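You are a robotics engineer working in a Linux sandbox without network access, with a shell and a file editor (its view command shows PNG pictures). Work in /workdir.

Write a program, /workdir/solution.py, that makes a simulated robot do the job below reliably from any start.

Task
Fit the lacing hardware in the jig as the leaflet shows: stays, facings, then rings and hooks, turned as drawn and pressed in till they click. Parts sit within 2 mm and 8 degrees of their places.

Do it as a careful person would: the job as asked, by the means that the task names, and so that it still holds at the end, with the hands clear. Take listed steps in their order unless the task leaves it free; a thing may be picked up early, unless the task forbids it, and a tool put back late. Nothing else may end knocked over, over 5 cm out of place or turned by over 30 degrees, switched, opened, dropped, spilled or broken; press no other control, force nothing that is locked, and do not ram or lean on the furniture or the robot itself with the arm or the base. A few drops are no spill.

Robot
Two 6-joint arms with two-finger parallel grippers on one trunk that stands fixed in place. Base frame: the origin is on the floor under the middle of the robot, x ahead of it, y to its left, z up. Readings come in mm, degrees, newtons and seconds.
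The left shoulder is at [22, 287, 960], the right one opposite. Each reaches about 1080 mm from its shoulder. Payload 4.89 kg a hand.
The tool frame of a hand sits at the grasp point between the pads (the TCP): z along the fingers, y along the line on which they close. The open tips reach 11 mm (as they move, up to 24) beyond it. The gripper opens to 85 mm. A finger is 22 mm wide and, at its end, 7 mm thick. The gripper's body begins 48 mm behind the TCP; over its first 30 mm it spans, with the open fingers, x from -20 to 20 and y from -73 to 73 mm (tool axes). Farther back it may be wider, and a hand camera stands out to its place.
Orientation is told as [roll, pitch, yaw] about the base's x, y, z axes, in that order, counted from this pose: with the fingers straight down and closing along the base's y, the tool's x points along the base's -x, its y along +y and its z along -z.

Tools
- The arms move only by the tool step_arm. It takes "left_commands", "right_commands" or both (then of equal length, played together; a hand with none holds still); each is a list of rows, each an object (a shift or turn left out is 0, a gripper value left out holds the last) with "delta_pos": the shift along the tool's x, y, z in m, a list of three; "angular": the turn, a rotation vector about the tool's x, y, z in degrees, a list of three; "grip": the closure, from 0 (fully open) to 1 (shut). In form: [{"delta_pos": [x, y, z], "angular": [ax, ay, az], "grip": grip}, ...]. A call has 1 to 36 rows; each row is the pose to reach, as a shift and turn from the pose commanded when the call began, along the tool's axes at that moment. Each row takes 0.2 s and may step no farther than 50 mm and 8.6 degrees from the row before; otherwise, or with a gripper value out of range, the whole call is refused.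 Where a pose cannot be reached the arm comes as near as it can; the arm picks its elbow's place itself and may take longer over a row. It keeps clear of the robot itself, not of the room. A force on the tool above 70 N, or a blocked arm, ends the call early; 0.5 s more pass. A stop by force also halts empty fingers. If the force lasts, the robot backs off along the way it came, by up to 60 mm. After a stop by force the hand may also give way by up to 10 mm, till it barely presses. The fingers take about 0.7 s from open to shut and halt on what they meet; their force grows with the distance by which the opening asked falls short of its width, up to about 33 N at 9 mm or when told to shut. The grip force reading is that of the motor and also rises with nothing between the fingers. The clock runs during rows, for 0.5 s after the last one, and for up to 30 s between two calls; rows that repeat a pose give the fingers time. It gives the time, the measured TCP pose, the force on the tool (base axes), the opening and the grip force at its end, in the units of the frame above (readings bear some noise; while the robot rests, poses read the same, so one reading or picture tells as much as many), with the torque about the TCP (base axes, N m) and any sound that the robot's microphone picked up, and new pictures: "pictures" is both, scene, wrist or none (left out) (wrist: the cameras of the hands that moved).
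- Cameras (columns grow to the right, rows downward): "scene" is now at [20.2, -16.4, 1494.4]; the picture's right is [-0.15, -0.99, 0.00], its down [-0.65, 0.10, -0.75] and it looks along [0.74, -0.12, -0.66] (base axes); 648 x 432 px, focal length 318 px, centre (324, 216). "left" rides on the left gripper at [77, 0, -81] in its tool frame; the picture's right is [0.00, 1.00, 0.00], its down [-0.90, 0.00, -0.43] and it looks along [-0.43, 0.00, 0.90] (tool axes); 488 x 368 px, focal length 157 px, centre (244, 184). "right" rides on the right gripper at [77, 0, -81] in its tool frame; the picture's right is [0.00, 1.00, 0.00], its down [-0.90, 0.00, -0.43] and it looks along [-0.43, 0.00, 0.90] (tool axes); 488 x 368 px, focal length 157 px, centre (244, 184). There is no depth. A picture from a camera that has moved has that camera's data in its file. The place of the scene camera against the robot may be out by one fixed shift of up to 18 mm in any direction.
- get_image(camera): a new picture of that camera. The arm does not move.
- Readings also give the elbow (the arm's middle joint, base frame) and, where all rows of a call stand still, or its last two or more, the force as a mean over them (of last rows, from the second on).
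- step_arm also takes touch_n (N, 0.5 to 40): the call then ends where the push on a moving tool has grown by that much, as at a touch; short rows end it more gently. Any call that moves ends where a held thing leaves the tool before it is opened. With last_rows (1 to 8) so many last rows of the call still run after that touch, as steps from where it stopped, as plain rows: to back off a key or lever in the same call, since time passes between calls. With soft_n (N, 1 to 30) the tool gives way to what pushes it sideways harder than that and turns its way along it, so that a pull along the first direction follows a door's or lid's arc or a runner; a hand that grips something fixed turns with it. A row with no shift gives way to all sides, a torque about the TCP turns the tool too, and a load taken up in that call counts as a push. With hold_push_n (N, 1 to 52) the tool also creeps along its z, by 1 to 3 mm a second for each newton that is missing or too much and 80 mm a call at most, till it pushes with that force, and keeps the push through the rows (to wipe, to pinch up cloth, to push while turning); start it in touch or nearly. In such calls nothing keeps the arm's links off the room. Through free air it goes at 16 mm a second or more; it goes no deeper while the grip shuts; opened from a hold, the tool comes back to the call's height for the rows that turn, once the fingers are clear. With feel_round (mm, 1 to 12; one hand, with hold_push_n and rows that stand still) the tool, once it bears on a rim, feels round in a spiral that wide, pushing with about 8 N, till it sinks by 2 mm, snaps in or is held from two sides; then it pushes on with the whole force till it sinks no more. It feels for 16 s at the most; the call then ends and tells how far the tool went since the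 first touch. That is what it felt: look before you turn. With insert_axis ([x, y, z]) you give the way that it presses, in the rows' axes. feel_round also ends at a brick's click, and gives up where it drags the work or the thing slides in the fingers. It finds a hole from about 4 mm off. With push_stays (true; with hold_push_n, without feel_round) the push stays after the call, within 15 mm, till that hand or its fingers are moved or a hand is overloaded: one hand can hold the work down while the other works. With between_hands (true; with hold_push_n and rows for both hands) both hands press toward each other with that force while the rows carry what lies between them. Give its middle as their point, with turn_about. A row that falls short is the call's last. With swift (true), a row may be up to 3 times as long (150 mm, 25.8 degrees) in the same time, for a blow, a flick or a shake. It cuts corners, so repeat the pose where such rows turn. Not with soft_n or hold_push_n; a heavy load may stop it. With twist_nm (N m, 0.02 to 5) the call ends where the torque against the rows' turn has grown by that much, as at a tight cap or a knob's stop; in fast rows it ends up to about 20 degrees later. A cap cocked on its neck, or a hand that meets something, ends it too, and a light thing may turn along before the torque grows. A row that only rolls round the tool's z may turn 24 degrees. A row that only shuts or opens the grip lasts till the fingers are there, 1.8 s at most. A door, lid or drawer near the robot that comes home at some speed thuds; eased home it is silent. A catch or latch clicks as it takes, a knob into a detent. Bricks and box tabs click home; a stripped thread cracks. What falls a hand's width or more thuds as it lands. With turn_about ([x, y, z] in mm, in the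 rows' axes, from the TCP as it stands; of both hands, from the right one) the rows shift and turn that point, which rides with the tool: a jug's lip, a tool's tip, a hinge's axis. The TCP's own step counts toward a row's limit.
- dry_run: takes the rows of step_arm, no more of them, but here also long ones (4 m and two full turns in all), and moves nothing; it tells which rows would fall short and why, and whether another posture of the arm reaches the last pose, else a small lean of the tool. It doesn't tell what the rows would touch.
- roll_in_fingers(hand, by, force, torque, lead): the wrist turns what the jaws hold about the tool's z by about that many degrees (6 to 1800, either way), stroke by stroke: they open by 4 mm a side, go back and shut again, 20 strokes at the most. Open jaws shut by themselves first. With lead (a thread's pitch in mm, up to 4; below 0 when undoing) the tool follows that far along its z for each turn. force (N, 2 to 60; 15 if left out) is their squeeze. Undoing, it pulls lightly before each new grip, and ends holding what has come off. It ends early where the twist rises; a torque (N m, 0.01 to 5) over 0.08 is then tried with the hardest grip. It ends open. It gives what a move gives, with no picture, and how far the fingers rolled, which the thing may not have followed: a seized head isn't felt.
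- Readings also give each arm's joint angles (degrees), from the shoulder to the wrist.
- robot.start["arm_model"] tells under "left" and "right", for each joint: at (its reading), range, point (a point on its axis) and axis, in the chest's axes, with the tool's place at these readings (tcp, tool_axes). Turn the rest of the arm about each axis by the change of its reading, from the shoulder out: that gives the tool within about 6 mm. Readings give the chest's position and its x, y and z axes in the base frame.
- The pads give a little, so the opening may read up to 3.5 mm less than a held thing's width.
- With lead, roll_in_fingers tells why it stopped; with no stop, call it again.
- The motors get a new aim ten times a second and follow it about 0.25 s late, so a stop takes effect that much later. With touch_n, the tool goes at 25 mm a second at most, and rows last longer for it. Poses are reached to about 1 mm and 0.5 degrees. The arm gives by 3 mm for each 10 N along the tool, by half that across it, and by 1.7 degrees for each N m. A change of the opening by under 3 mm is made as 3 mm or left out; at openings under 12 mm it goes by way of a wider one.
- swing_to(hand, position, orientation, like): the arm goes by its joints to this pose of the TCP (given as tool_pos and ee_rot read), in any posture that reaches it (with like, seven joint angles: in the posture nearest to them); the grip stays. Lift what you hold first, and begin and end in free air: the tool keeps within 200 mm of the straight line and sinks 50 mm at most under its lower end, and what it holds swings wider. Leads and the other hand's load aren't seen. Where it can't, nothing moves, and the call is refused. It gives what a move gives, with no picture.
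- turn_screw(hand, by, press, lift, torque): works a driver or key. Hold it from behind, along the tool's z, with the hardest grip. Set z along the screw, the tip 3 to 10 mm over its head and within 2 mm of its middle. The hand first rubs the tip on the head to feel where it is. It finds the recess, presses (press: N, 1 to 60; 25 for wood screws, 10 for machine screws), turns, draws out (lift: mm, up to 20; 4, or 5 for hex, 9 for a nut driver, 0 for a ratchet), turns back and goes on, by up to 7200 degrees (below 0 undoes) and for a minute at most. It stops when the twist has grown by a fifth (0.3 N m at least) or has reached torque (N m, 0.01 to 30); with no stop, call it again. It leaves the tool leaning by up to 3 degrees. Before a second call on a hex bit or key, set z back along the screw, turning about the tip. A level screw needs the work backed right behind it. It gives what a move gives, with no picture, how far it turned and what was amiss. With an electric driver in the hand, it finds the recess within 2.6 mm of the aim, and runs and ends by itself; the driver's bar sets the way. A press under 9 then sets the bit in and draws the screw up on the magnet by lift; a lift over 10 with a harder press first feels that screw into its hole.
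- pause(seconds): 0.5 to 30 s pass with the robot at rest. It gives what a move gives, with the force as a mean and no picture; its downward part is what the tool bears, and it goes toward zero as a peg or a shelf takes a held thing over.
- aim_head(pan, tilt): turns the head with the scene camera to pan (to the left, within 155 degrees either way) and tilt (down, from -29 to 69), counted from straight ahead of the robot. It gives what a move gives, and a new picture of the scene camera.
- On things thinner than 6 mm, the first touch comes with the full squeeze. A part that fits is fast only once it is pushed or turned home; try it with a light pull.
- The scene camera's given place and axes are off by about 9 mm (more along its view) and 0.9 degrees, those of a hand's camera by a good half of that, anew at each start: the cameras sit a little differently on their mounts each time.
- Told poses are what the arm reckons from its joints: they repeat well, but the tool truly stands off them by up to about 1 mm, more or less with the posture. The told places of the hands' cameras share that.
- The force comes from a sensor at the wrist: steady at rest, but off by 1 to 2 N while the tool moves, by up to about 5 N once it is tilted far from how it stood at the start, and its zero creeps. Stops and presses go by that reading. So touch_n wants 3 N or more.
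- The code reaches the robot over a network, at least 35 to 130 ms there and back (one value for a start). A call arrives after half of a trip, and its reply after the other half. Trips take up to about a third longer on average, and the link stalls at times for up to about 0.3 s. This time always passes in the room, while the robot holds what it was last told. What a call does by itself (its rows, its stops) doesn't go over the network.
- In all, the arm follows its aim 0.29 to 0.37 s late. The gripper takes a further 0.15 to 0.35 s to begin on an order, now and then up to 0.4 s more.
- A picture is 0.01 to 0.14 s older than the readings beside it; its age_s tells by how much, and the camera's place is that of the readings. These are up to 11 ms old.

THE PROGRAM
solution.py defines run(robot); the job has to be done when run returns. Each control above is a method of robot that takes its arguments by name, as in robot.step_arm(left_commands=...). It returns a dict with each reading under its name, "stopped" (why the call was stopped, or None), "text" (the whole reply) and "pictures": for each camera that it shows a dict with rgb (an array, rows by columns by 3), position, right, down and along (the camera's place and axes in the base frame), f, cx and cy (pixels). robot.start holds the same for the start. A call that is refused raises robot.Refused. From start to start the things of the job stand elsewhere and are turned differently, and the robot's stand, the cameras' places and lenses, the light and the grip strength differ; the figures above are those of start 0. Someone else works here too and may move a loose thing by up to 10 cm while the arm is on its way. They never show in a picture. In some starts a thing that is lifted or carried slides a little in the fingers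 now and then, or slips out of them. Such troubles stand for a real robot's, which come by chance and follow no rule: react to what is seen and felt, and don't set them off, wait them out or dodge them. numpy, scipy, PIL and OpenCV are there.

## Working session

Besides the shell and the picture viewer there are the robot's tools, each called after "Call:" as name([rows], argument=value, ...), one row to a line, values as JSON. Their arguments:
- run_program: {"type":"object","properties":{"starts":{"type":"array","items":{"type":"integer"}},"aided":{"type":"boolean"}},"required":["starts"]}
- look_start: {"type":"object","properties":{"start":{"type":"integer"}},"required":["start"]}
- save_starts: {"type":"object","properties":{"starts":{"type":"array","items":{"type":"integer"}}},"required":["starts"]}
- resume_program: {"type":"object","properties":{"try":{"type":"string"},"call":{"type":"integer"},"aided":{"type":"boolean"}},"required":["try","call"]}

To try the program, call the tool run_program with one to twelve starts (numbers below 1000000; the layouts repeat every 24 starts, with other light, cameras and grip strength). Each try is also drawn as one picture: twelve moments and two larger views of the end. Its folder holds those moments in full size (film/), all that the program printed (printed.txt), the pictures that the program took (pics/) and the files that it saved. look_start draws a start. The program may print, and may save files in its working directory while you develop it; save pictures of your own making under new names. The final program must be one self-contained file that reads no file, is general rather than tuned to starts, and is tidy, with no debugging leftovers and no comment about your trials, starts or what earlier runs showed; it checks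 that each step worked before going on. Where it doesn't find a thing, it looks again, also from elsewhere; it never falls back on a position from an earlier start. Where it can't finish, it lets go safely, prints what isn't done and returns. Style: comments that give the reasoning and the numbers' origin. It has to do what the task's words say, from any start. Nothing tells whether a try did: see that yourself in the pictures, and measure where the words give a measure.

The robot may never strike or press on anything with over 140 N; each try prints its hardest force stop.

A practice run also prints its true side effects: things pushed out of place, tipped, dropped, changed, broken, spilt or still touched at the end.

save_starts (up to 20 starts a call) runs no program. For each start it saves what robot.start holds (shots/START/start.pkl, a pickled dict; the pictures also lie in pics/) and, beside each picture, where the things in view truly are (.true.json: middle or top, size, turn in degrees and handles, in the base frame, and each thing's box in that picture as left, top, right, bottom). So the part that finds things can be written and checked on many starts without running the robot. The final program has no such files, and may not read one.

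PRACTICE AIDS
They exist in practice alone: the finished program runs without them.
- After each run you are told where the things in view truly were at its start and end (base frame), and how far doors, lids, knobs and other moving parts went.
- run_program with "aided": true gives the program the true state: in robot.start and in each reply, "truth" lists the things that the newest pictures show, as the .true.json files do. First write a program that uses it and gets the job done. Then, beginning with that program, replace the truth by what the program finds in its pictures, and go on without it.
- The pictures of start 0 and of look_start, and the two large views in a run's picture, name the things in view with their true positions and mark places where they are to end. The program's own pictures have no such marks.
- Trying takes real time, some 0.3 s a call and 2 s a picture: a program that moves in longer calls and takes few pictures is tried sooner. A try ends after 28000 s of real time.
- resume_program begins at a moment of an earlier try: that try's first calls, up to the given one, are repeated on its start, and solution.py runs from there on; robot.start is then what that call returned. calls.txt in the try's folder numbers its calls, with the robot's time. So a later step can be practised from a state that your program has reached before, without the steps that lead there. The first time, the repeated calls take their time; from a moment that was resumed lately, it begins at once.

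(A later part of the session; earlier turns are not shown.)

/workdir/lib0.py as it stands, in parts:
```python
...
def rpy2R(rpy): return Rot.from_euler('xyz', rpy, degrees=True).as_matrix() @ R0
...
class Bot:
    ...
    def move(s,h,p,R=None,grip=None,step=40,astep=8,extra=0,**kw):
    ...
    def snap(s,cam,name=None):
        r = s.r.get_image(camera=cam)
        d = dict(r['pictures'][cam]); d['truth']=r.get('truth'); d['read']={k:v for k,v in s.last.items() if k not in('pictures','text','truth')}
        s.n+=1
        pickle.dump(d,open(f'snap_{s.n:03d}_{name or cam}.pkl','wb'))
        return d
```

View /workdir/tmp/a.png

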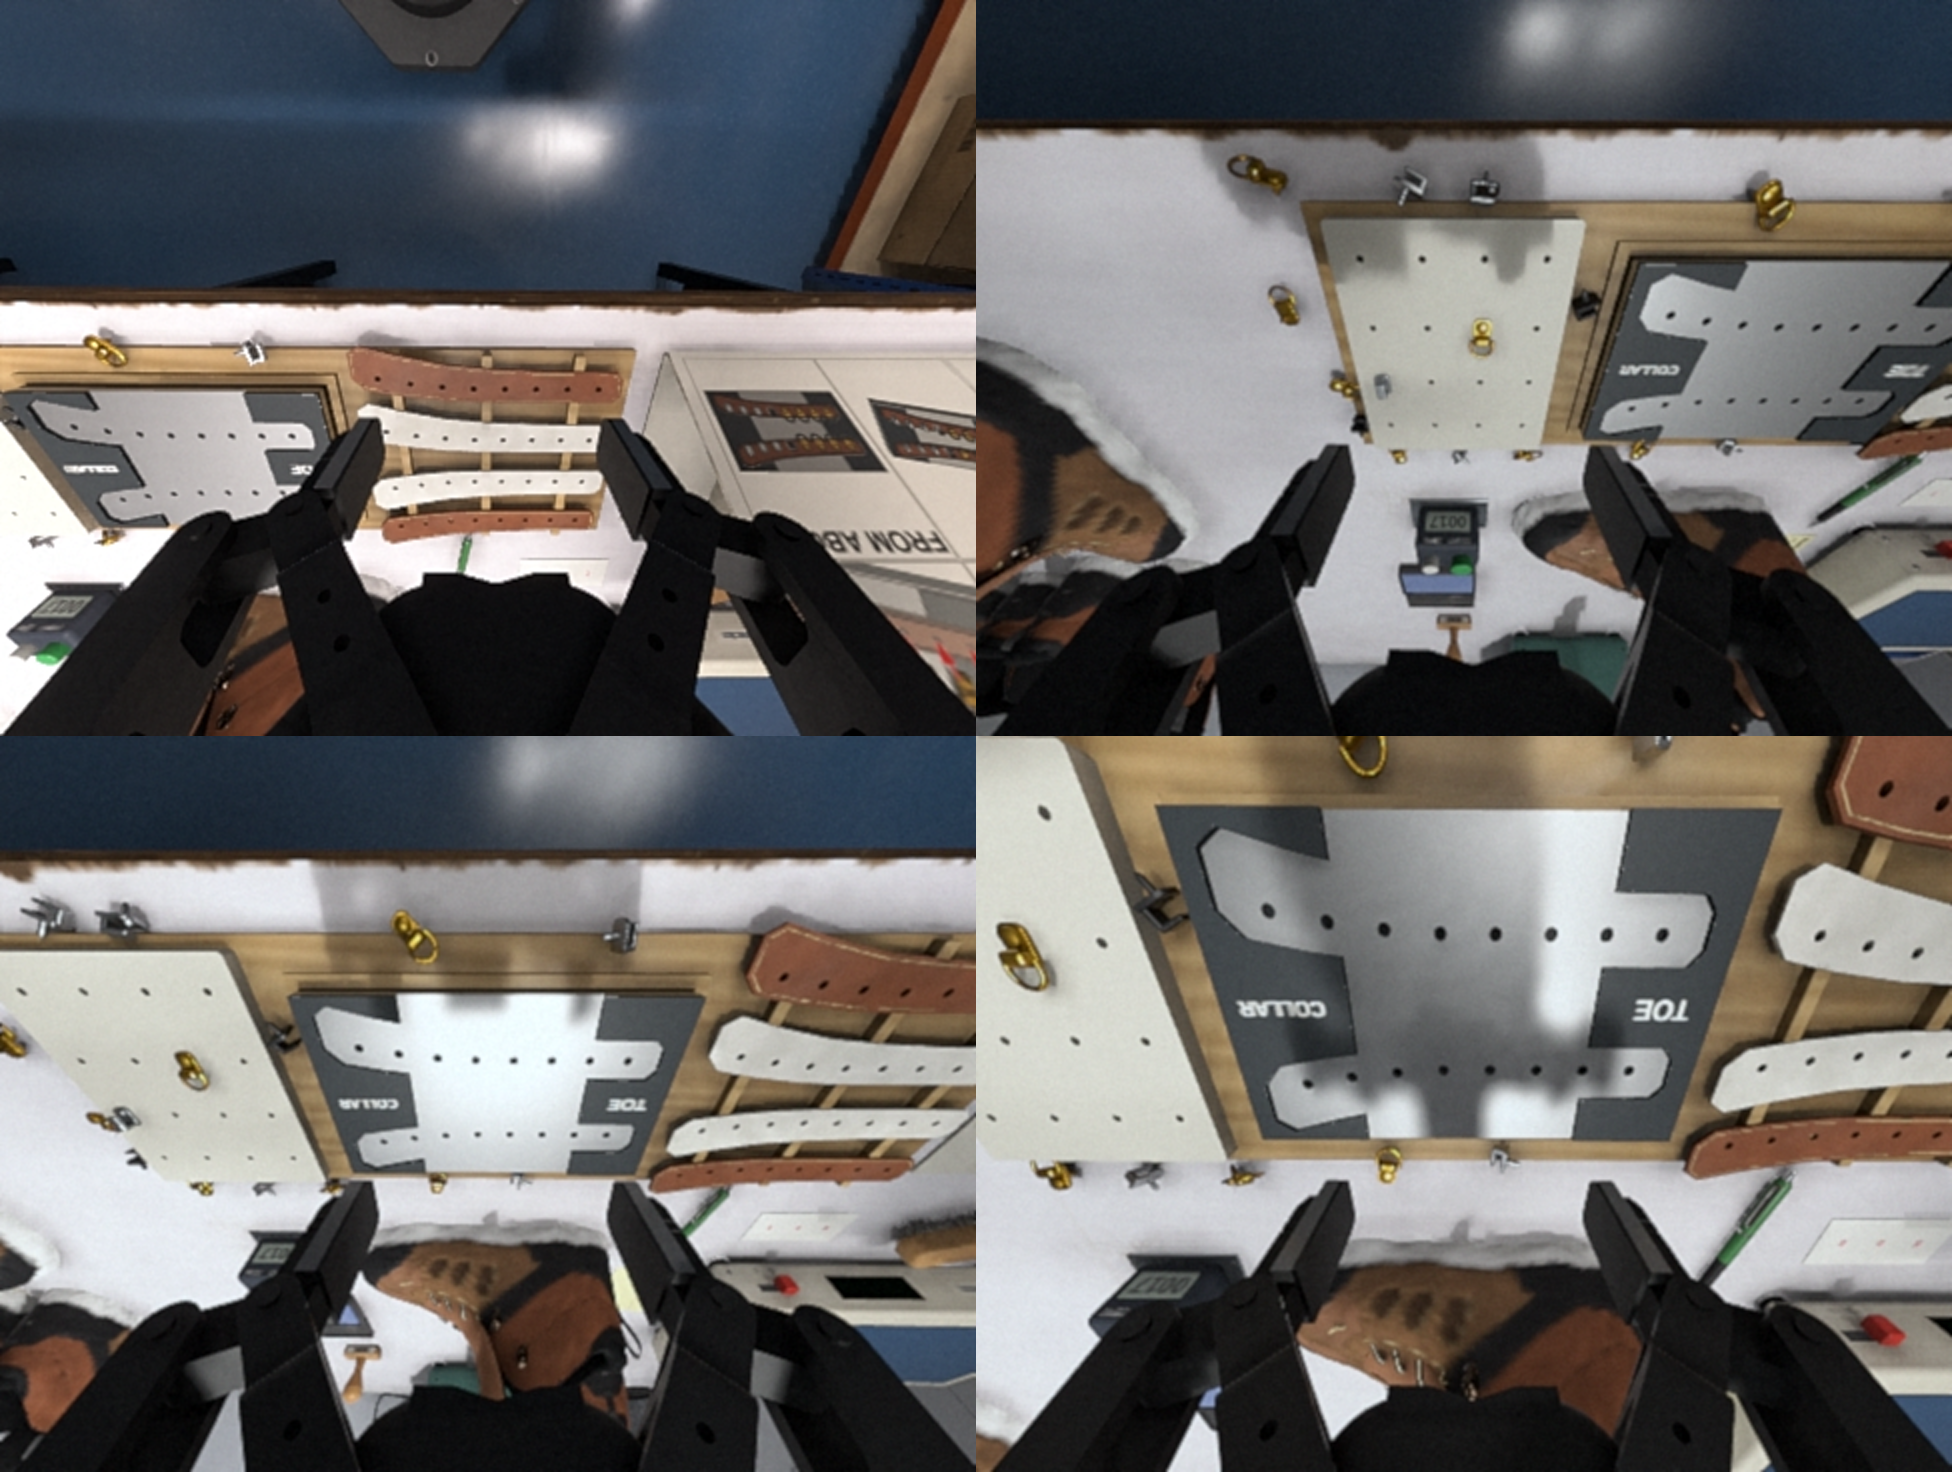

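View /workdir/tmp/b.png

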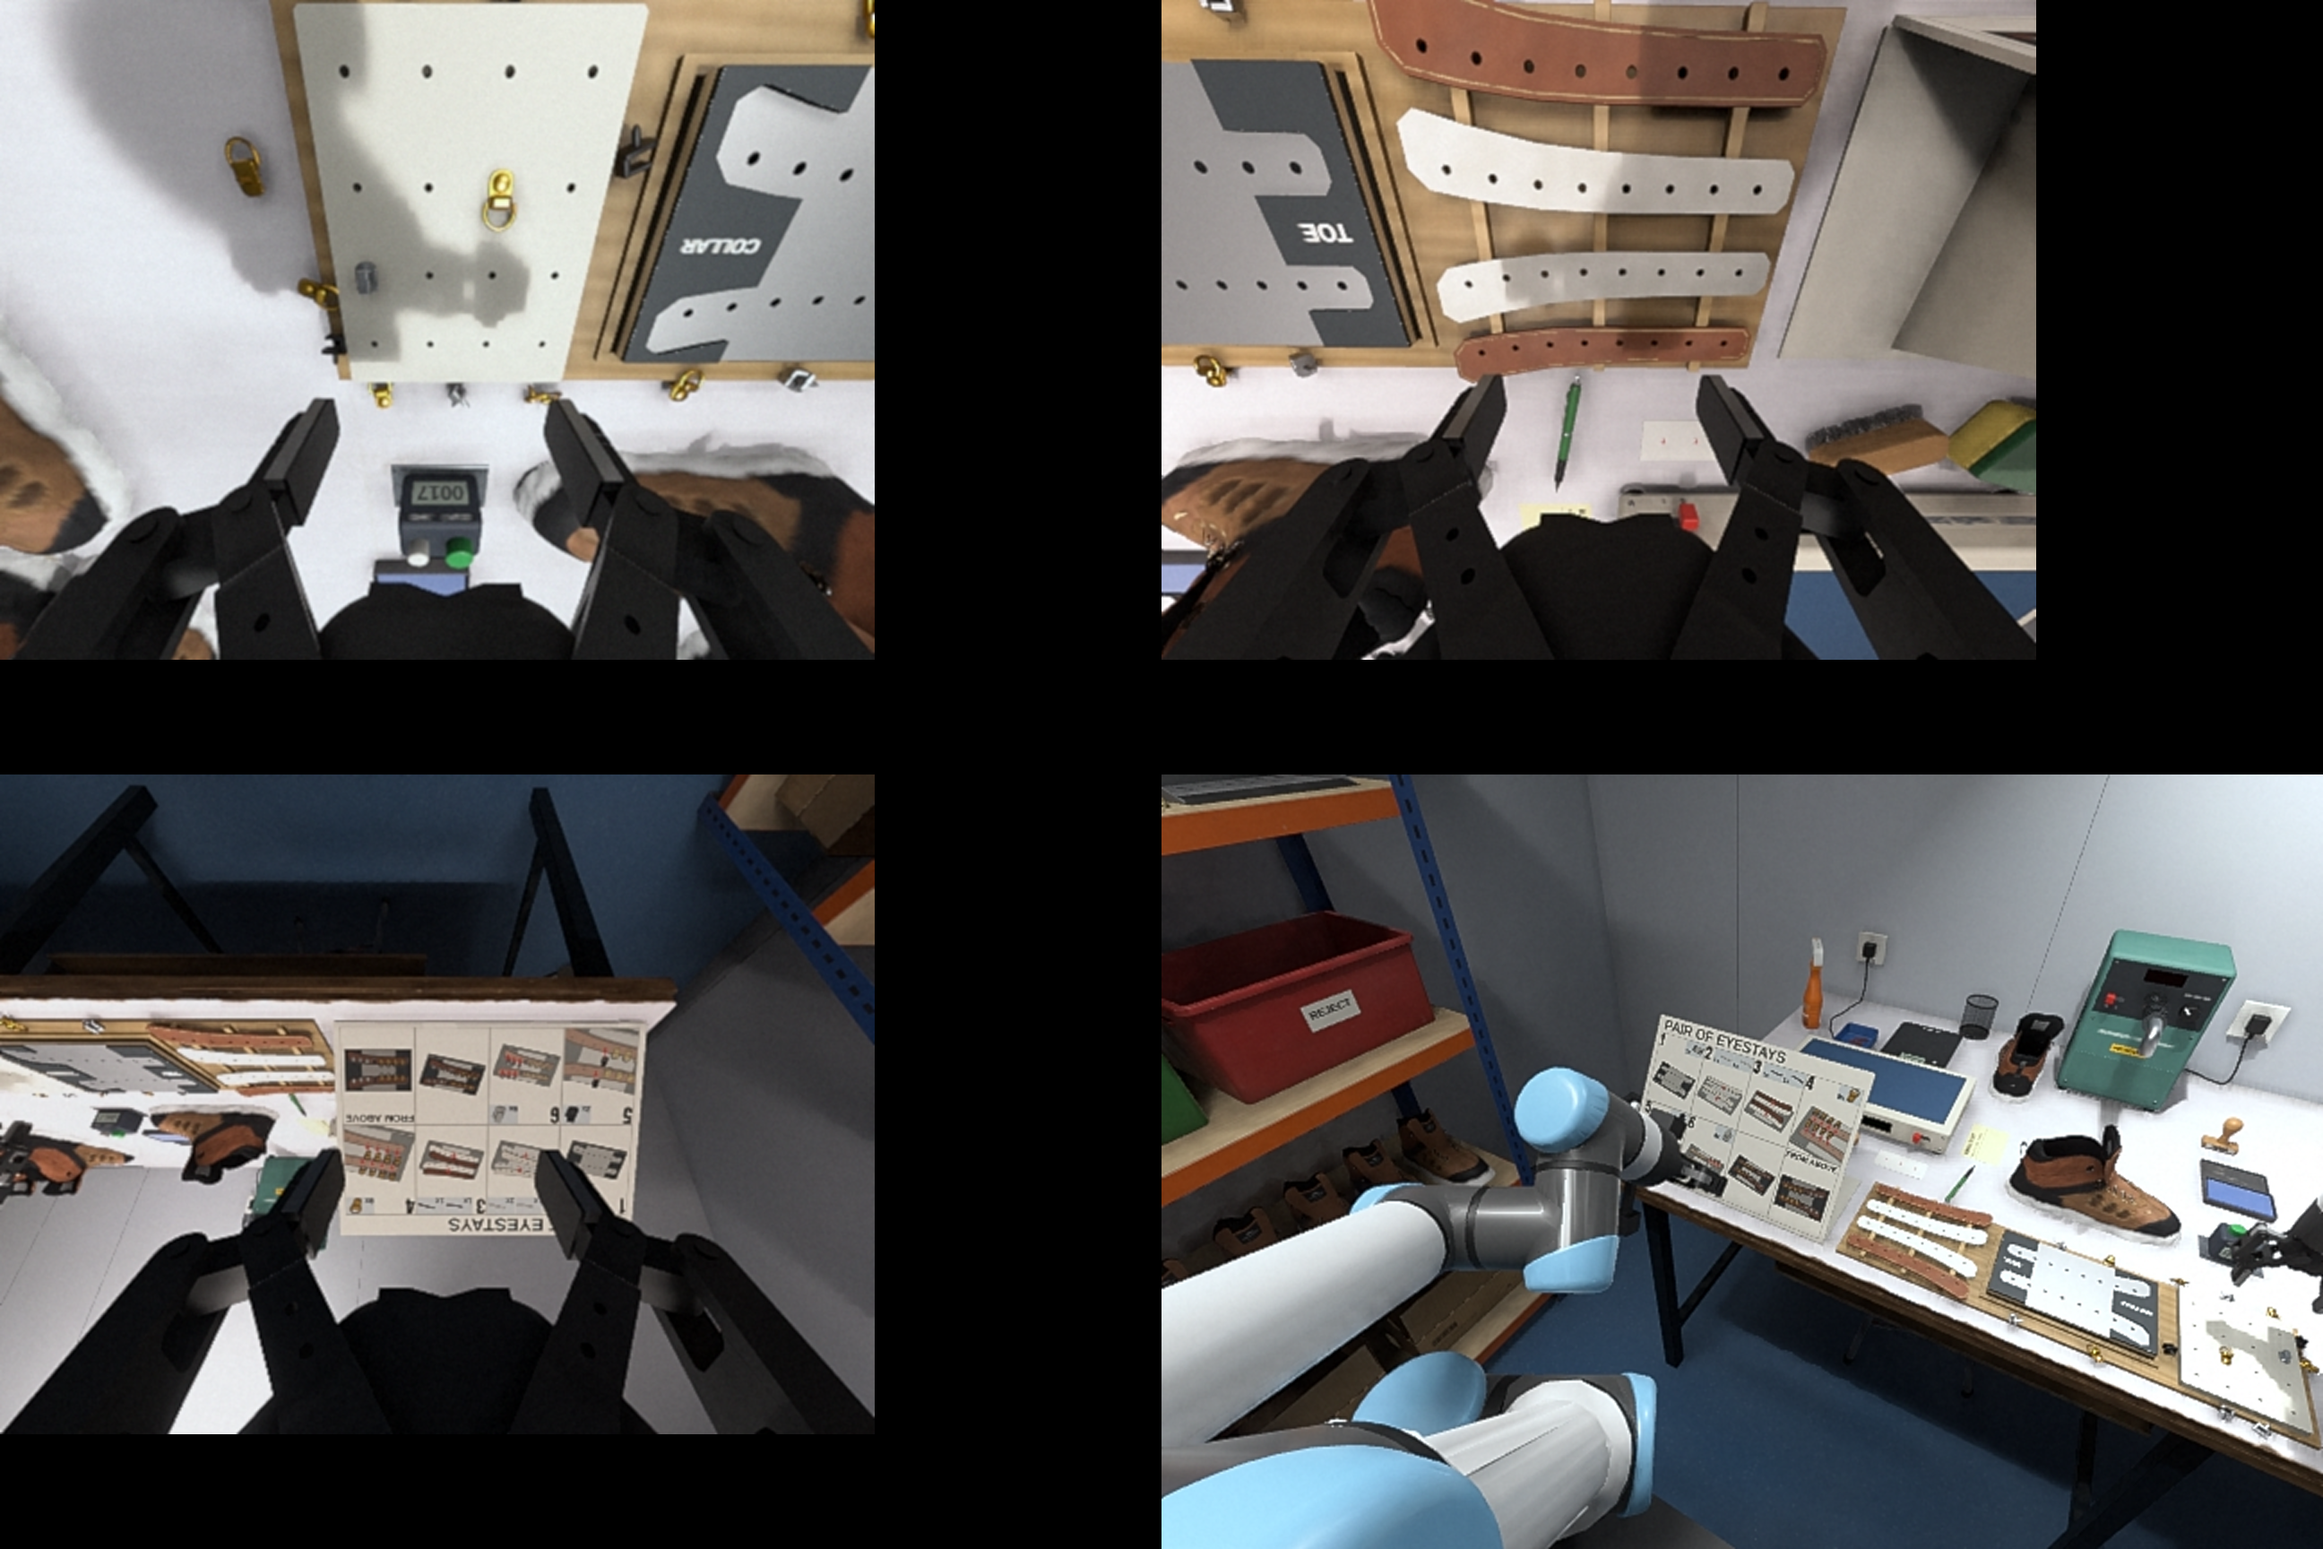

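```bash
cd /workdir; cat > geo.py <<'EOF'
import numpy as np, pickle, cv2
def load(f): return pickle.load(open(f,'rb'))
def ray(c,u,v):
    d=np.array(c['along'])+np.array(c['right'])*(u-c['cx'])/c['f']+np.array(c['down'])*(v-c['cy'])/c['f']
    return d/np.linalg.norm(d)
def onz(c,u,v,z):
    d=ray(c,u,v); p=np.array(c['position']); return p+d*(z-p[2])/d[2]
def tri(obs):
    A=np.zeros((3,3));b=np.zeros(3)
    for c,u,v in obs:
        d=ray(c,u,v);M=np.eye(3)-np.outer(d,d);A+=M;b+=M@np.array(c['position'])
    return np.linalg.solve(A,b)
def proj(c,P):
    q=np.asarray(P,float)-np.array(c['position'])
    z=q@np.array(c['along'])
    return np.stack([c['cx']+c['f']*(q@np.array(c['right']))/z, c['cy']+c['f']*(q@np.array(c['down']))/z],-1)
EOF
python3 -c "
from geo import *
a=load('runs/003_start0/snap_007_left.pkl'); s=load('runs/003_start0/snap_008_scene.pkl')
k=2592/2352/2
def A(x,y): return (a,x*k,(y-784)*k)
def S(x,y): return (s,(x-1176)*k,(y-784)*k)
print(tri([A(337,1032),S(1845,1258)]))
print(tri([A(345,1250),S(1897,1086)]))
print(tri([A(640,1252),S(1681,1026)]))
print(onz(*A(655,1034),762))
"

```

```text
[641.41052537 262.77967955 759.61631962]
[ 789.50501988  262.64929254 1020.53077078]
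[ 793.33030757  683.53556778 1022.4984286 ]
[636.05605014 677.38845144 762.        ]
```

```bash
cd /workdir; cat lib0.py > solution.py; cat >> solution.py <<'EOF'
def run(robot):
    b=Bot(robot)
    up=np.array([0.5,0,0.866]); n=np.array([-0.866,0,0.5]); o=np.array([640,0,760.])
    R=rpy2R([0,-60,0])
    b.move('left',[560,200,1000],rpy2R([0,-30,0]),grip=0)
    for s,ys in ((140,[315,420,525,630]),(265,[630,525,420,315])):
        for y in ys:
            b.move('left',o+up*s+n*30+[0,y,0],R); b.snap('left')
    b.move('left',[560,200,1000],rpy2R([0,-30,0]),grip=0)
    # close views of parts
    b.move('right',[712+60,-321,900],rpy2R([0,0,0]))
    for p in ([712,-321],[751,-393],[626,-343],[621,-444],[695,-455],[688,-255],[634,-164],[632,-55]):
        b.move('right',[p[0]+70,p[1],805],rpy2R([0,0,0])); b.snap('right')
EOF
```

```text
(no output)
```

Call:
run_program(starts=[0], aided=true)

```text
start 0: the program ran to its end; ended at 33 s after 35 calls; force stops 0; side effects: none; picture: runs/004_start0/film.png
truly, at the start (base frame, mm): white backing stay middle [698.0, 121.0, 777.0], turned -90.0 degrees; leather facing middle [649.0, 121.0, 777.0], turned -90.0 degrees; white backing stay middle [766.0, 121.0, 777.0], turned 90.0 degrees; leather facing middle [815.0, 121.0, 777.0], turned 90.0 degrees; brass lace ring middle [634.0, -164.0, 768.0], turned -49.0 degrees; brass lace ring middle [621.0, -444.0, 765.0], turned 170.0 degrees; brass lace ring middle [834.0, -171.0, 768.0], turned 78.0 degrees; brass lace ring middle [712.0, -321.0, 778.0], turned -90.0 degrees; brass lace ring middle [695.0, -455.0, 768.0], turned -80.0 degrees; brass lace ring middle [840.0, -394.0, 767.0], turned 97.0 degrees; silver speed hook middle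 [626.0, -364.0, 767.0], turned 152.0 degrees; silver speed hook middle [625.0, -322.0, 767.0], turned 174.0 degrees; silver speed hook middle [751.0, -393.0, 779.0], turned -90.0 degrees; silver speed hook middle [848.0, -335.0, 769.0], turned -47.0 degrees; silver speed hook middle [632.0, -55.0, 774.0], turned 96.0 degrees; black locking hook middle [688.0, -255.0, 775.0], turned 26.0 degrees
truly, at the end (base frame, mm): white backing stay middle [698.0, 121.0, 777.0], turned -90.0 degrees; leather facing middle [649.0, 121.0, 777.0], turned -90.0 degrees; white backing stay middle [766.0, 121.0, 777.0], turned 90.0 degrees; leather facing middle [815.0, 121.0, 777.0], turned 90.0 degrees; brass lace ring middle [634.0, -164.0, 768.0], turned -49.0 degrees; silver speed hook middle [827.0, -95.0, 774.0], turned -95.0 degrees; silver speed hook middle [848.0, -335.0, 769.0], turned -47.0 degrees; silver speed hook middle [632.0, -55.0, 774.0], turned 96.0 degrees; setting jig middle [732.0, -120.0, 778.0], turned -90.0 degrees; hardware kit board middle [732.0, -95.0, 769.0], turned -90.0 degrees; pen middle [910.0, 90.0, 765.0], turned -10.0 degrees; boot upper middle [969.0, -131.0, 827.0], turned -86.0 degrees; boot tongue middle [964.0, -133.0, 868.0], turned to -0.0 degrees (shut 0.0, open 75.0); sticker backing card middle [915.0, 210.0, 761.0], turned -90.0 degrees; leaflet middle [730.0, 470.0, 893.0], turned -90.0 degrees; bundle ticket middle [1070.0, 75.0, 760.0], turned 0.0 degrees
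truly, parts that move: detector switch slides from 0 (shut) to 16 (open) mm: 0 at the start, 0 to 0 on the way, 0 at the end; count key slides from 0 (shut) to 6 (open) mm: -0 at the start, -0 to -0 on the way, -0 at the end; boot tongue turns from 0 (shut) to 75 (open) degrees: -0 at the start, -0 to -0 on the way, -0 at the end
```

```bash
cd /workdir; python3 -c "
from geo import *
import glob
fs=sorted(glob.glob('runs/004_start0/snap_*left.pkl'))
up=np.array([0.5,0,0.866]);o=np.array([640,0,760.])
out=[]
for f,(s,y) in zip(fs,[(70,315),(70,420),(70,525),(70,630),(200,630),(200,525),(200,420),(200,315)]):
    c=load(f)
    gy,gs=np.meshgrid(y+60-np.arange(0,120,0.15),s+72-np.arange(0,144,0.15))
    P=o+gs[...,None]*up+gy[...,None]*np.array([0,1.,0])
    uv=proj(c,P).astype(np.float32)
    out.append(cv2.remap(c['rgb'][:,:,::-1].copy(),uv[...,0],uv[...,1],cv2.INTER_CUBIC))
cv2.imwrite('tmp/a.png',np.vstack([np.hstack(out[4:6]),np.hstack(out[6:8])]))
cv2.imwrite('tmp/b.png',np.vstack([np.hstack(out[3:1:-1]),np.hstack(out[1::-1])]))
"

```

```text
(no output)
```

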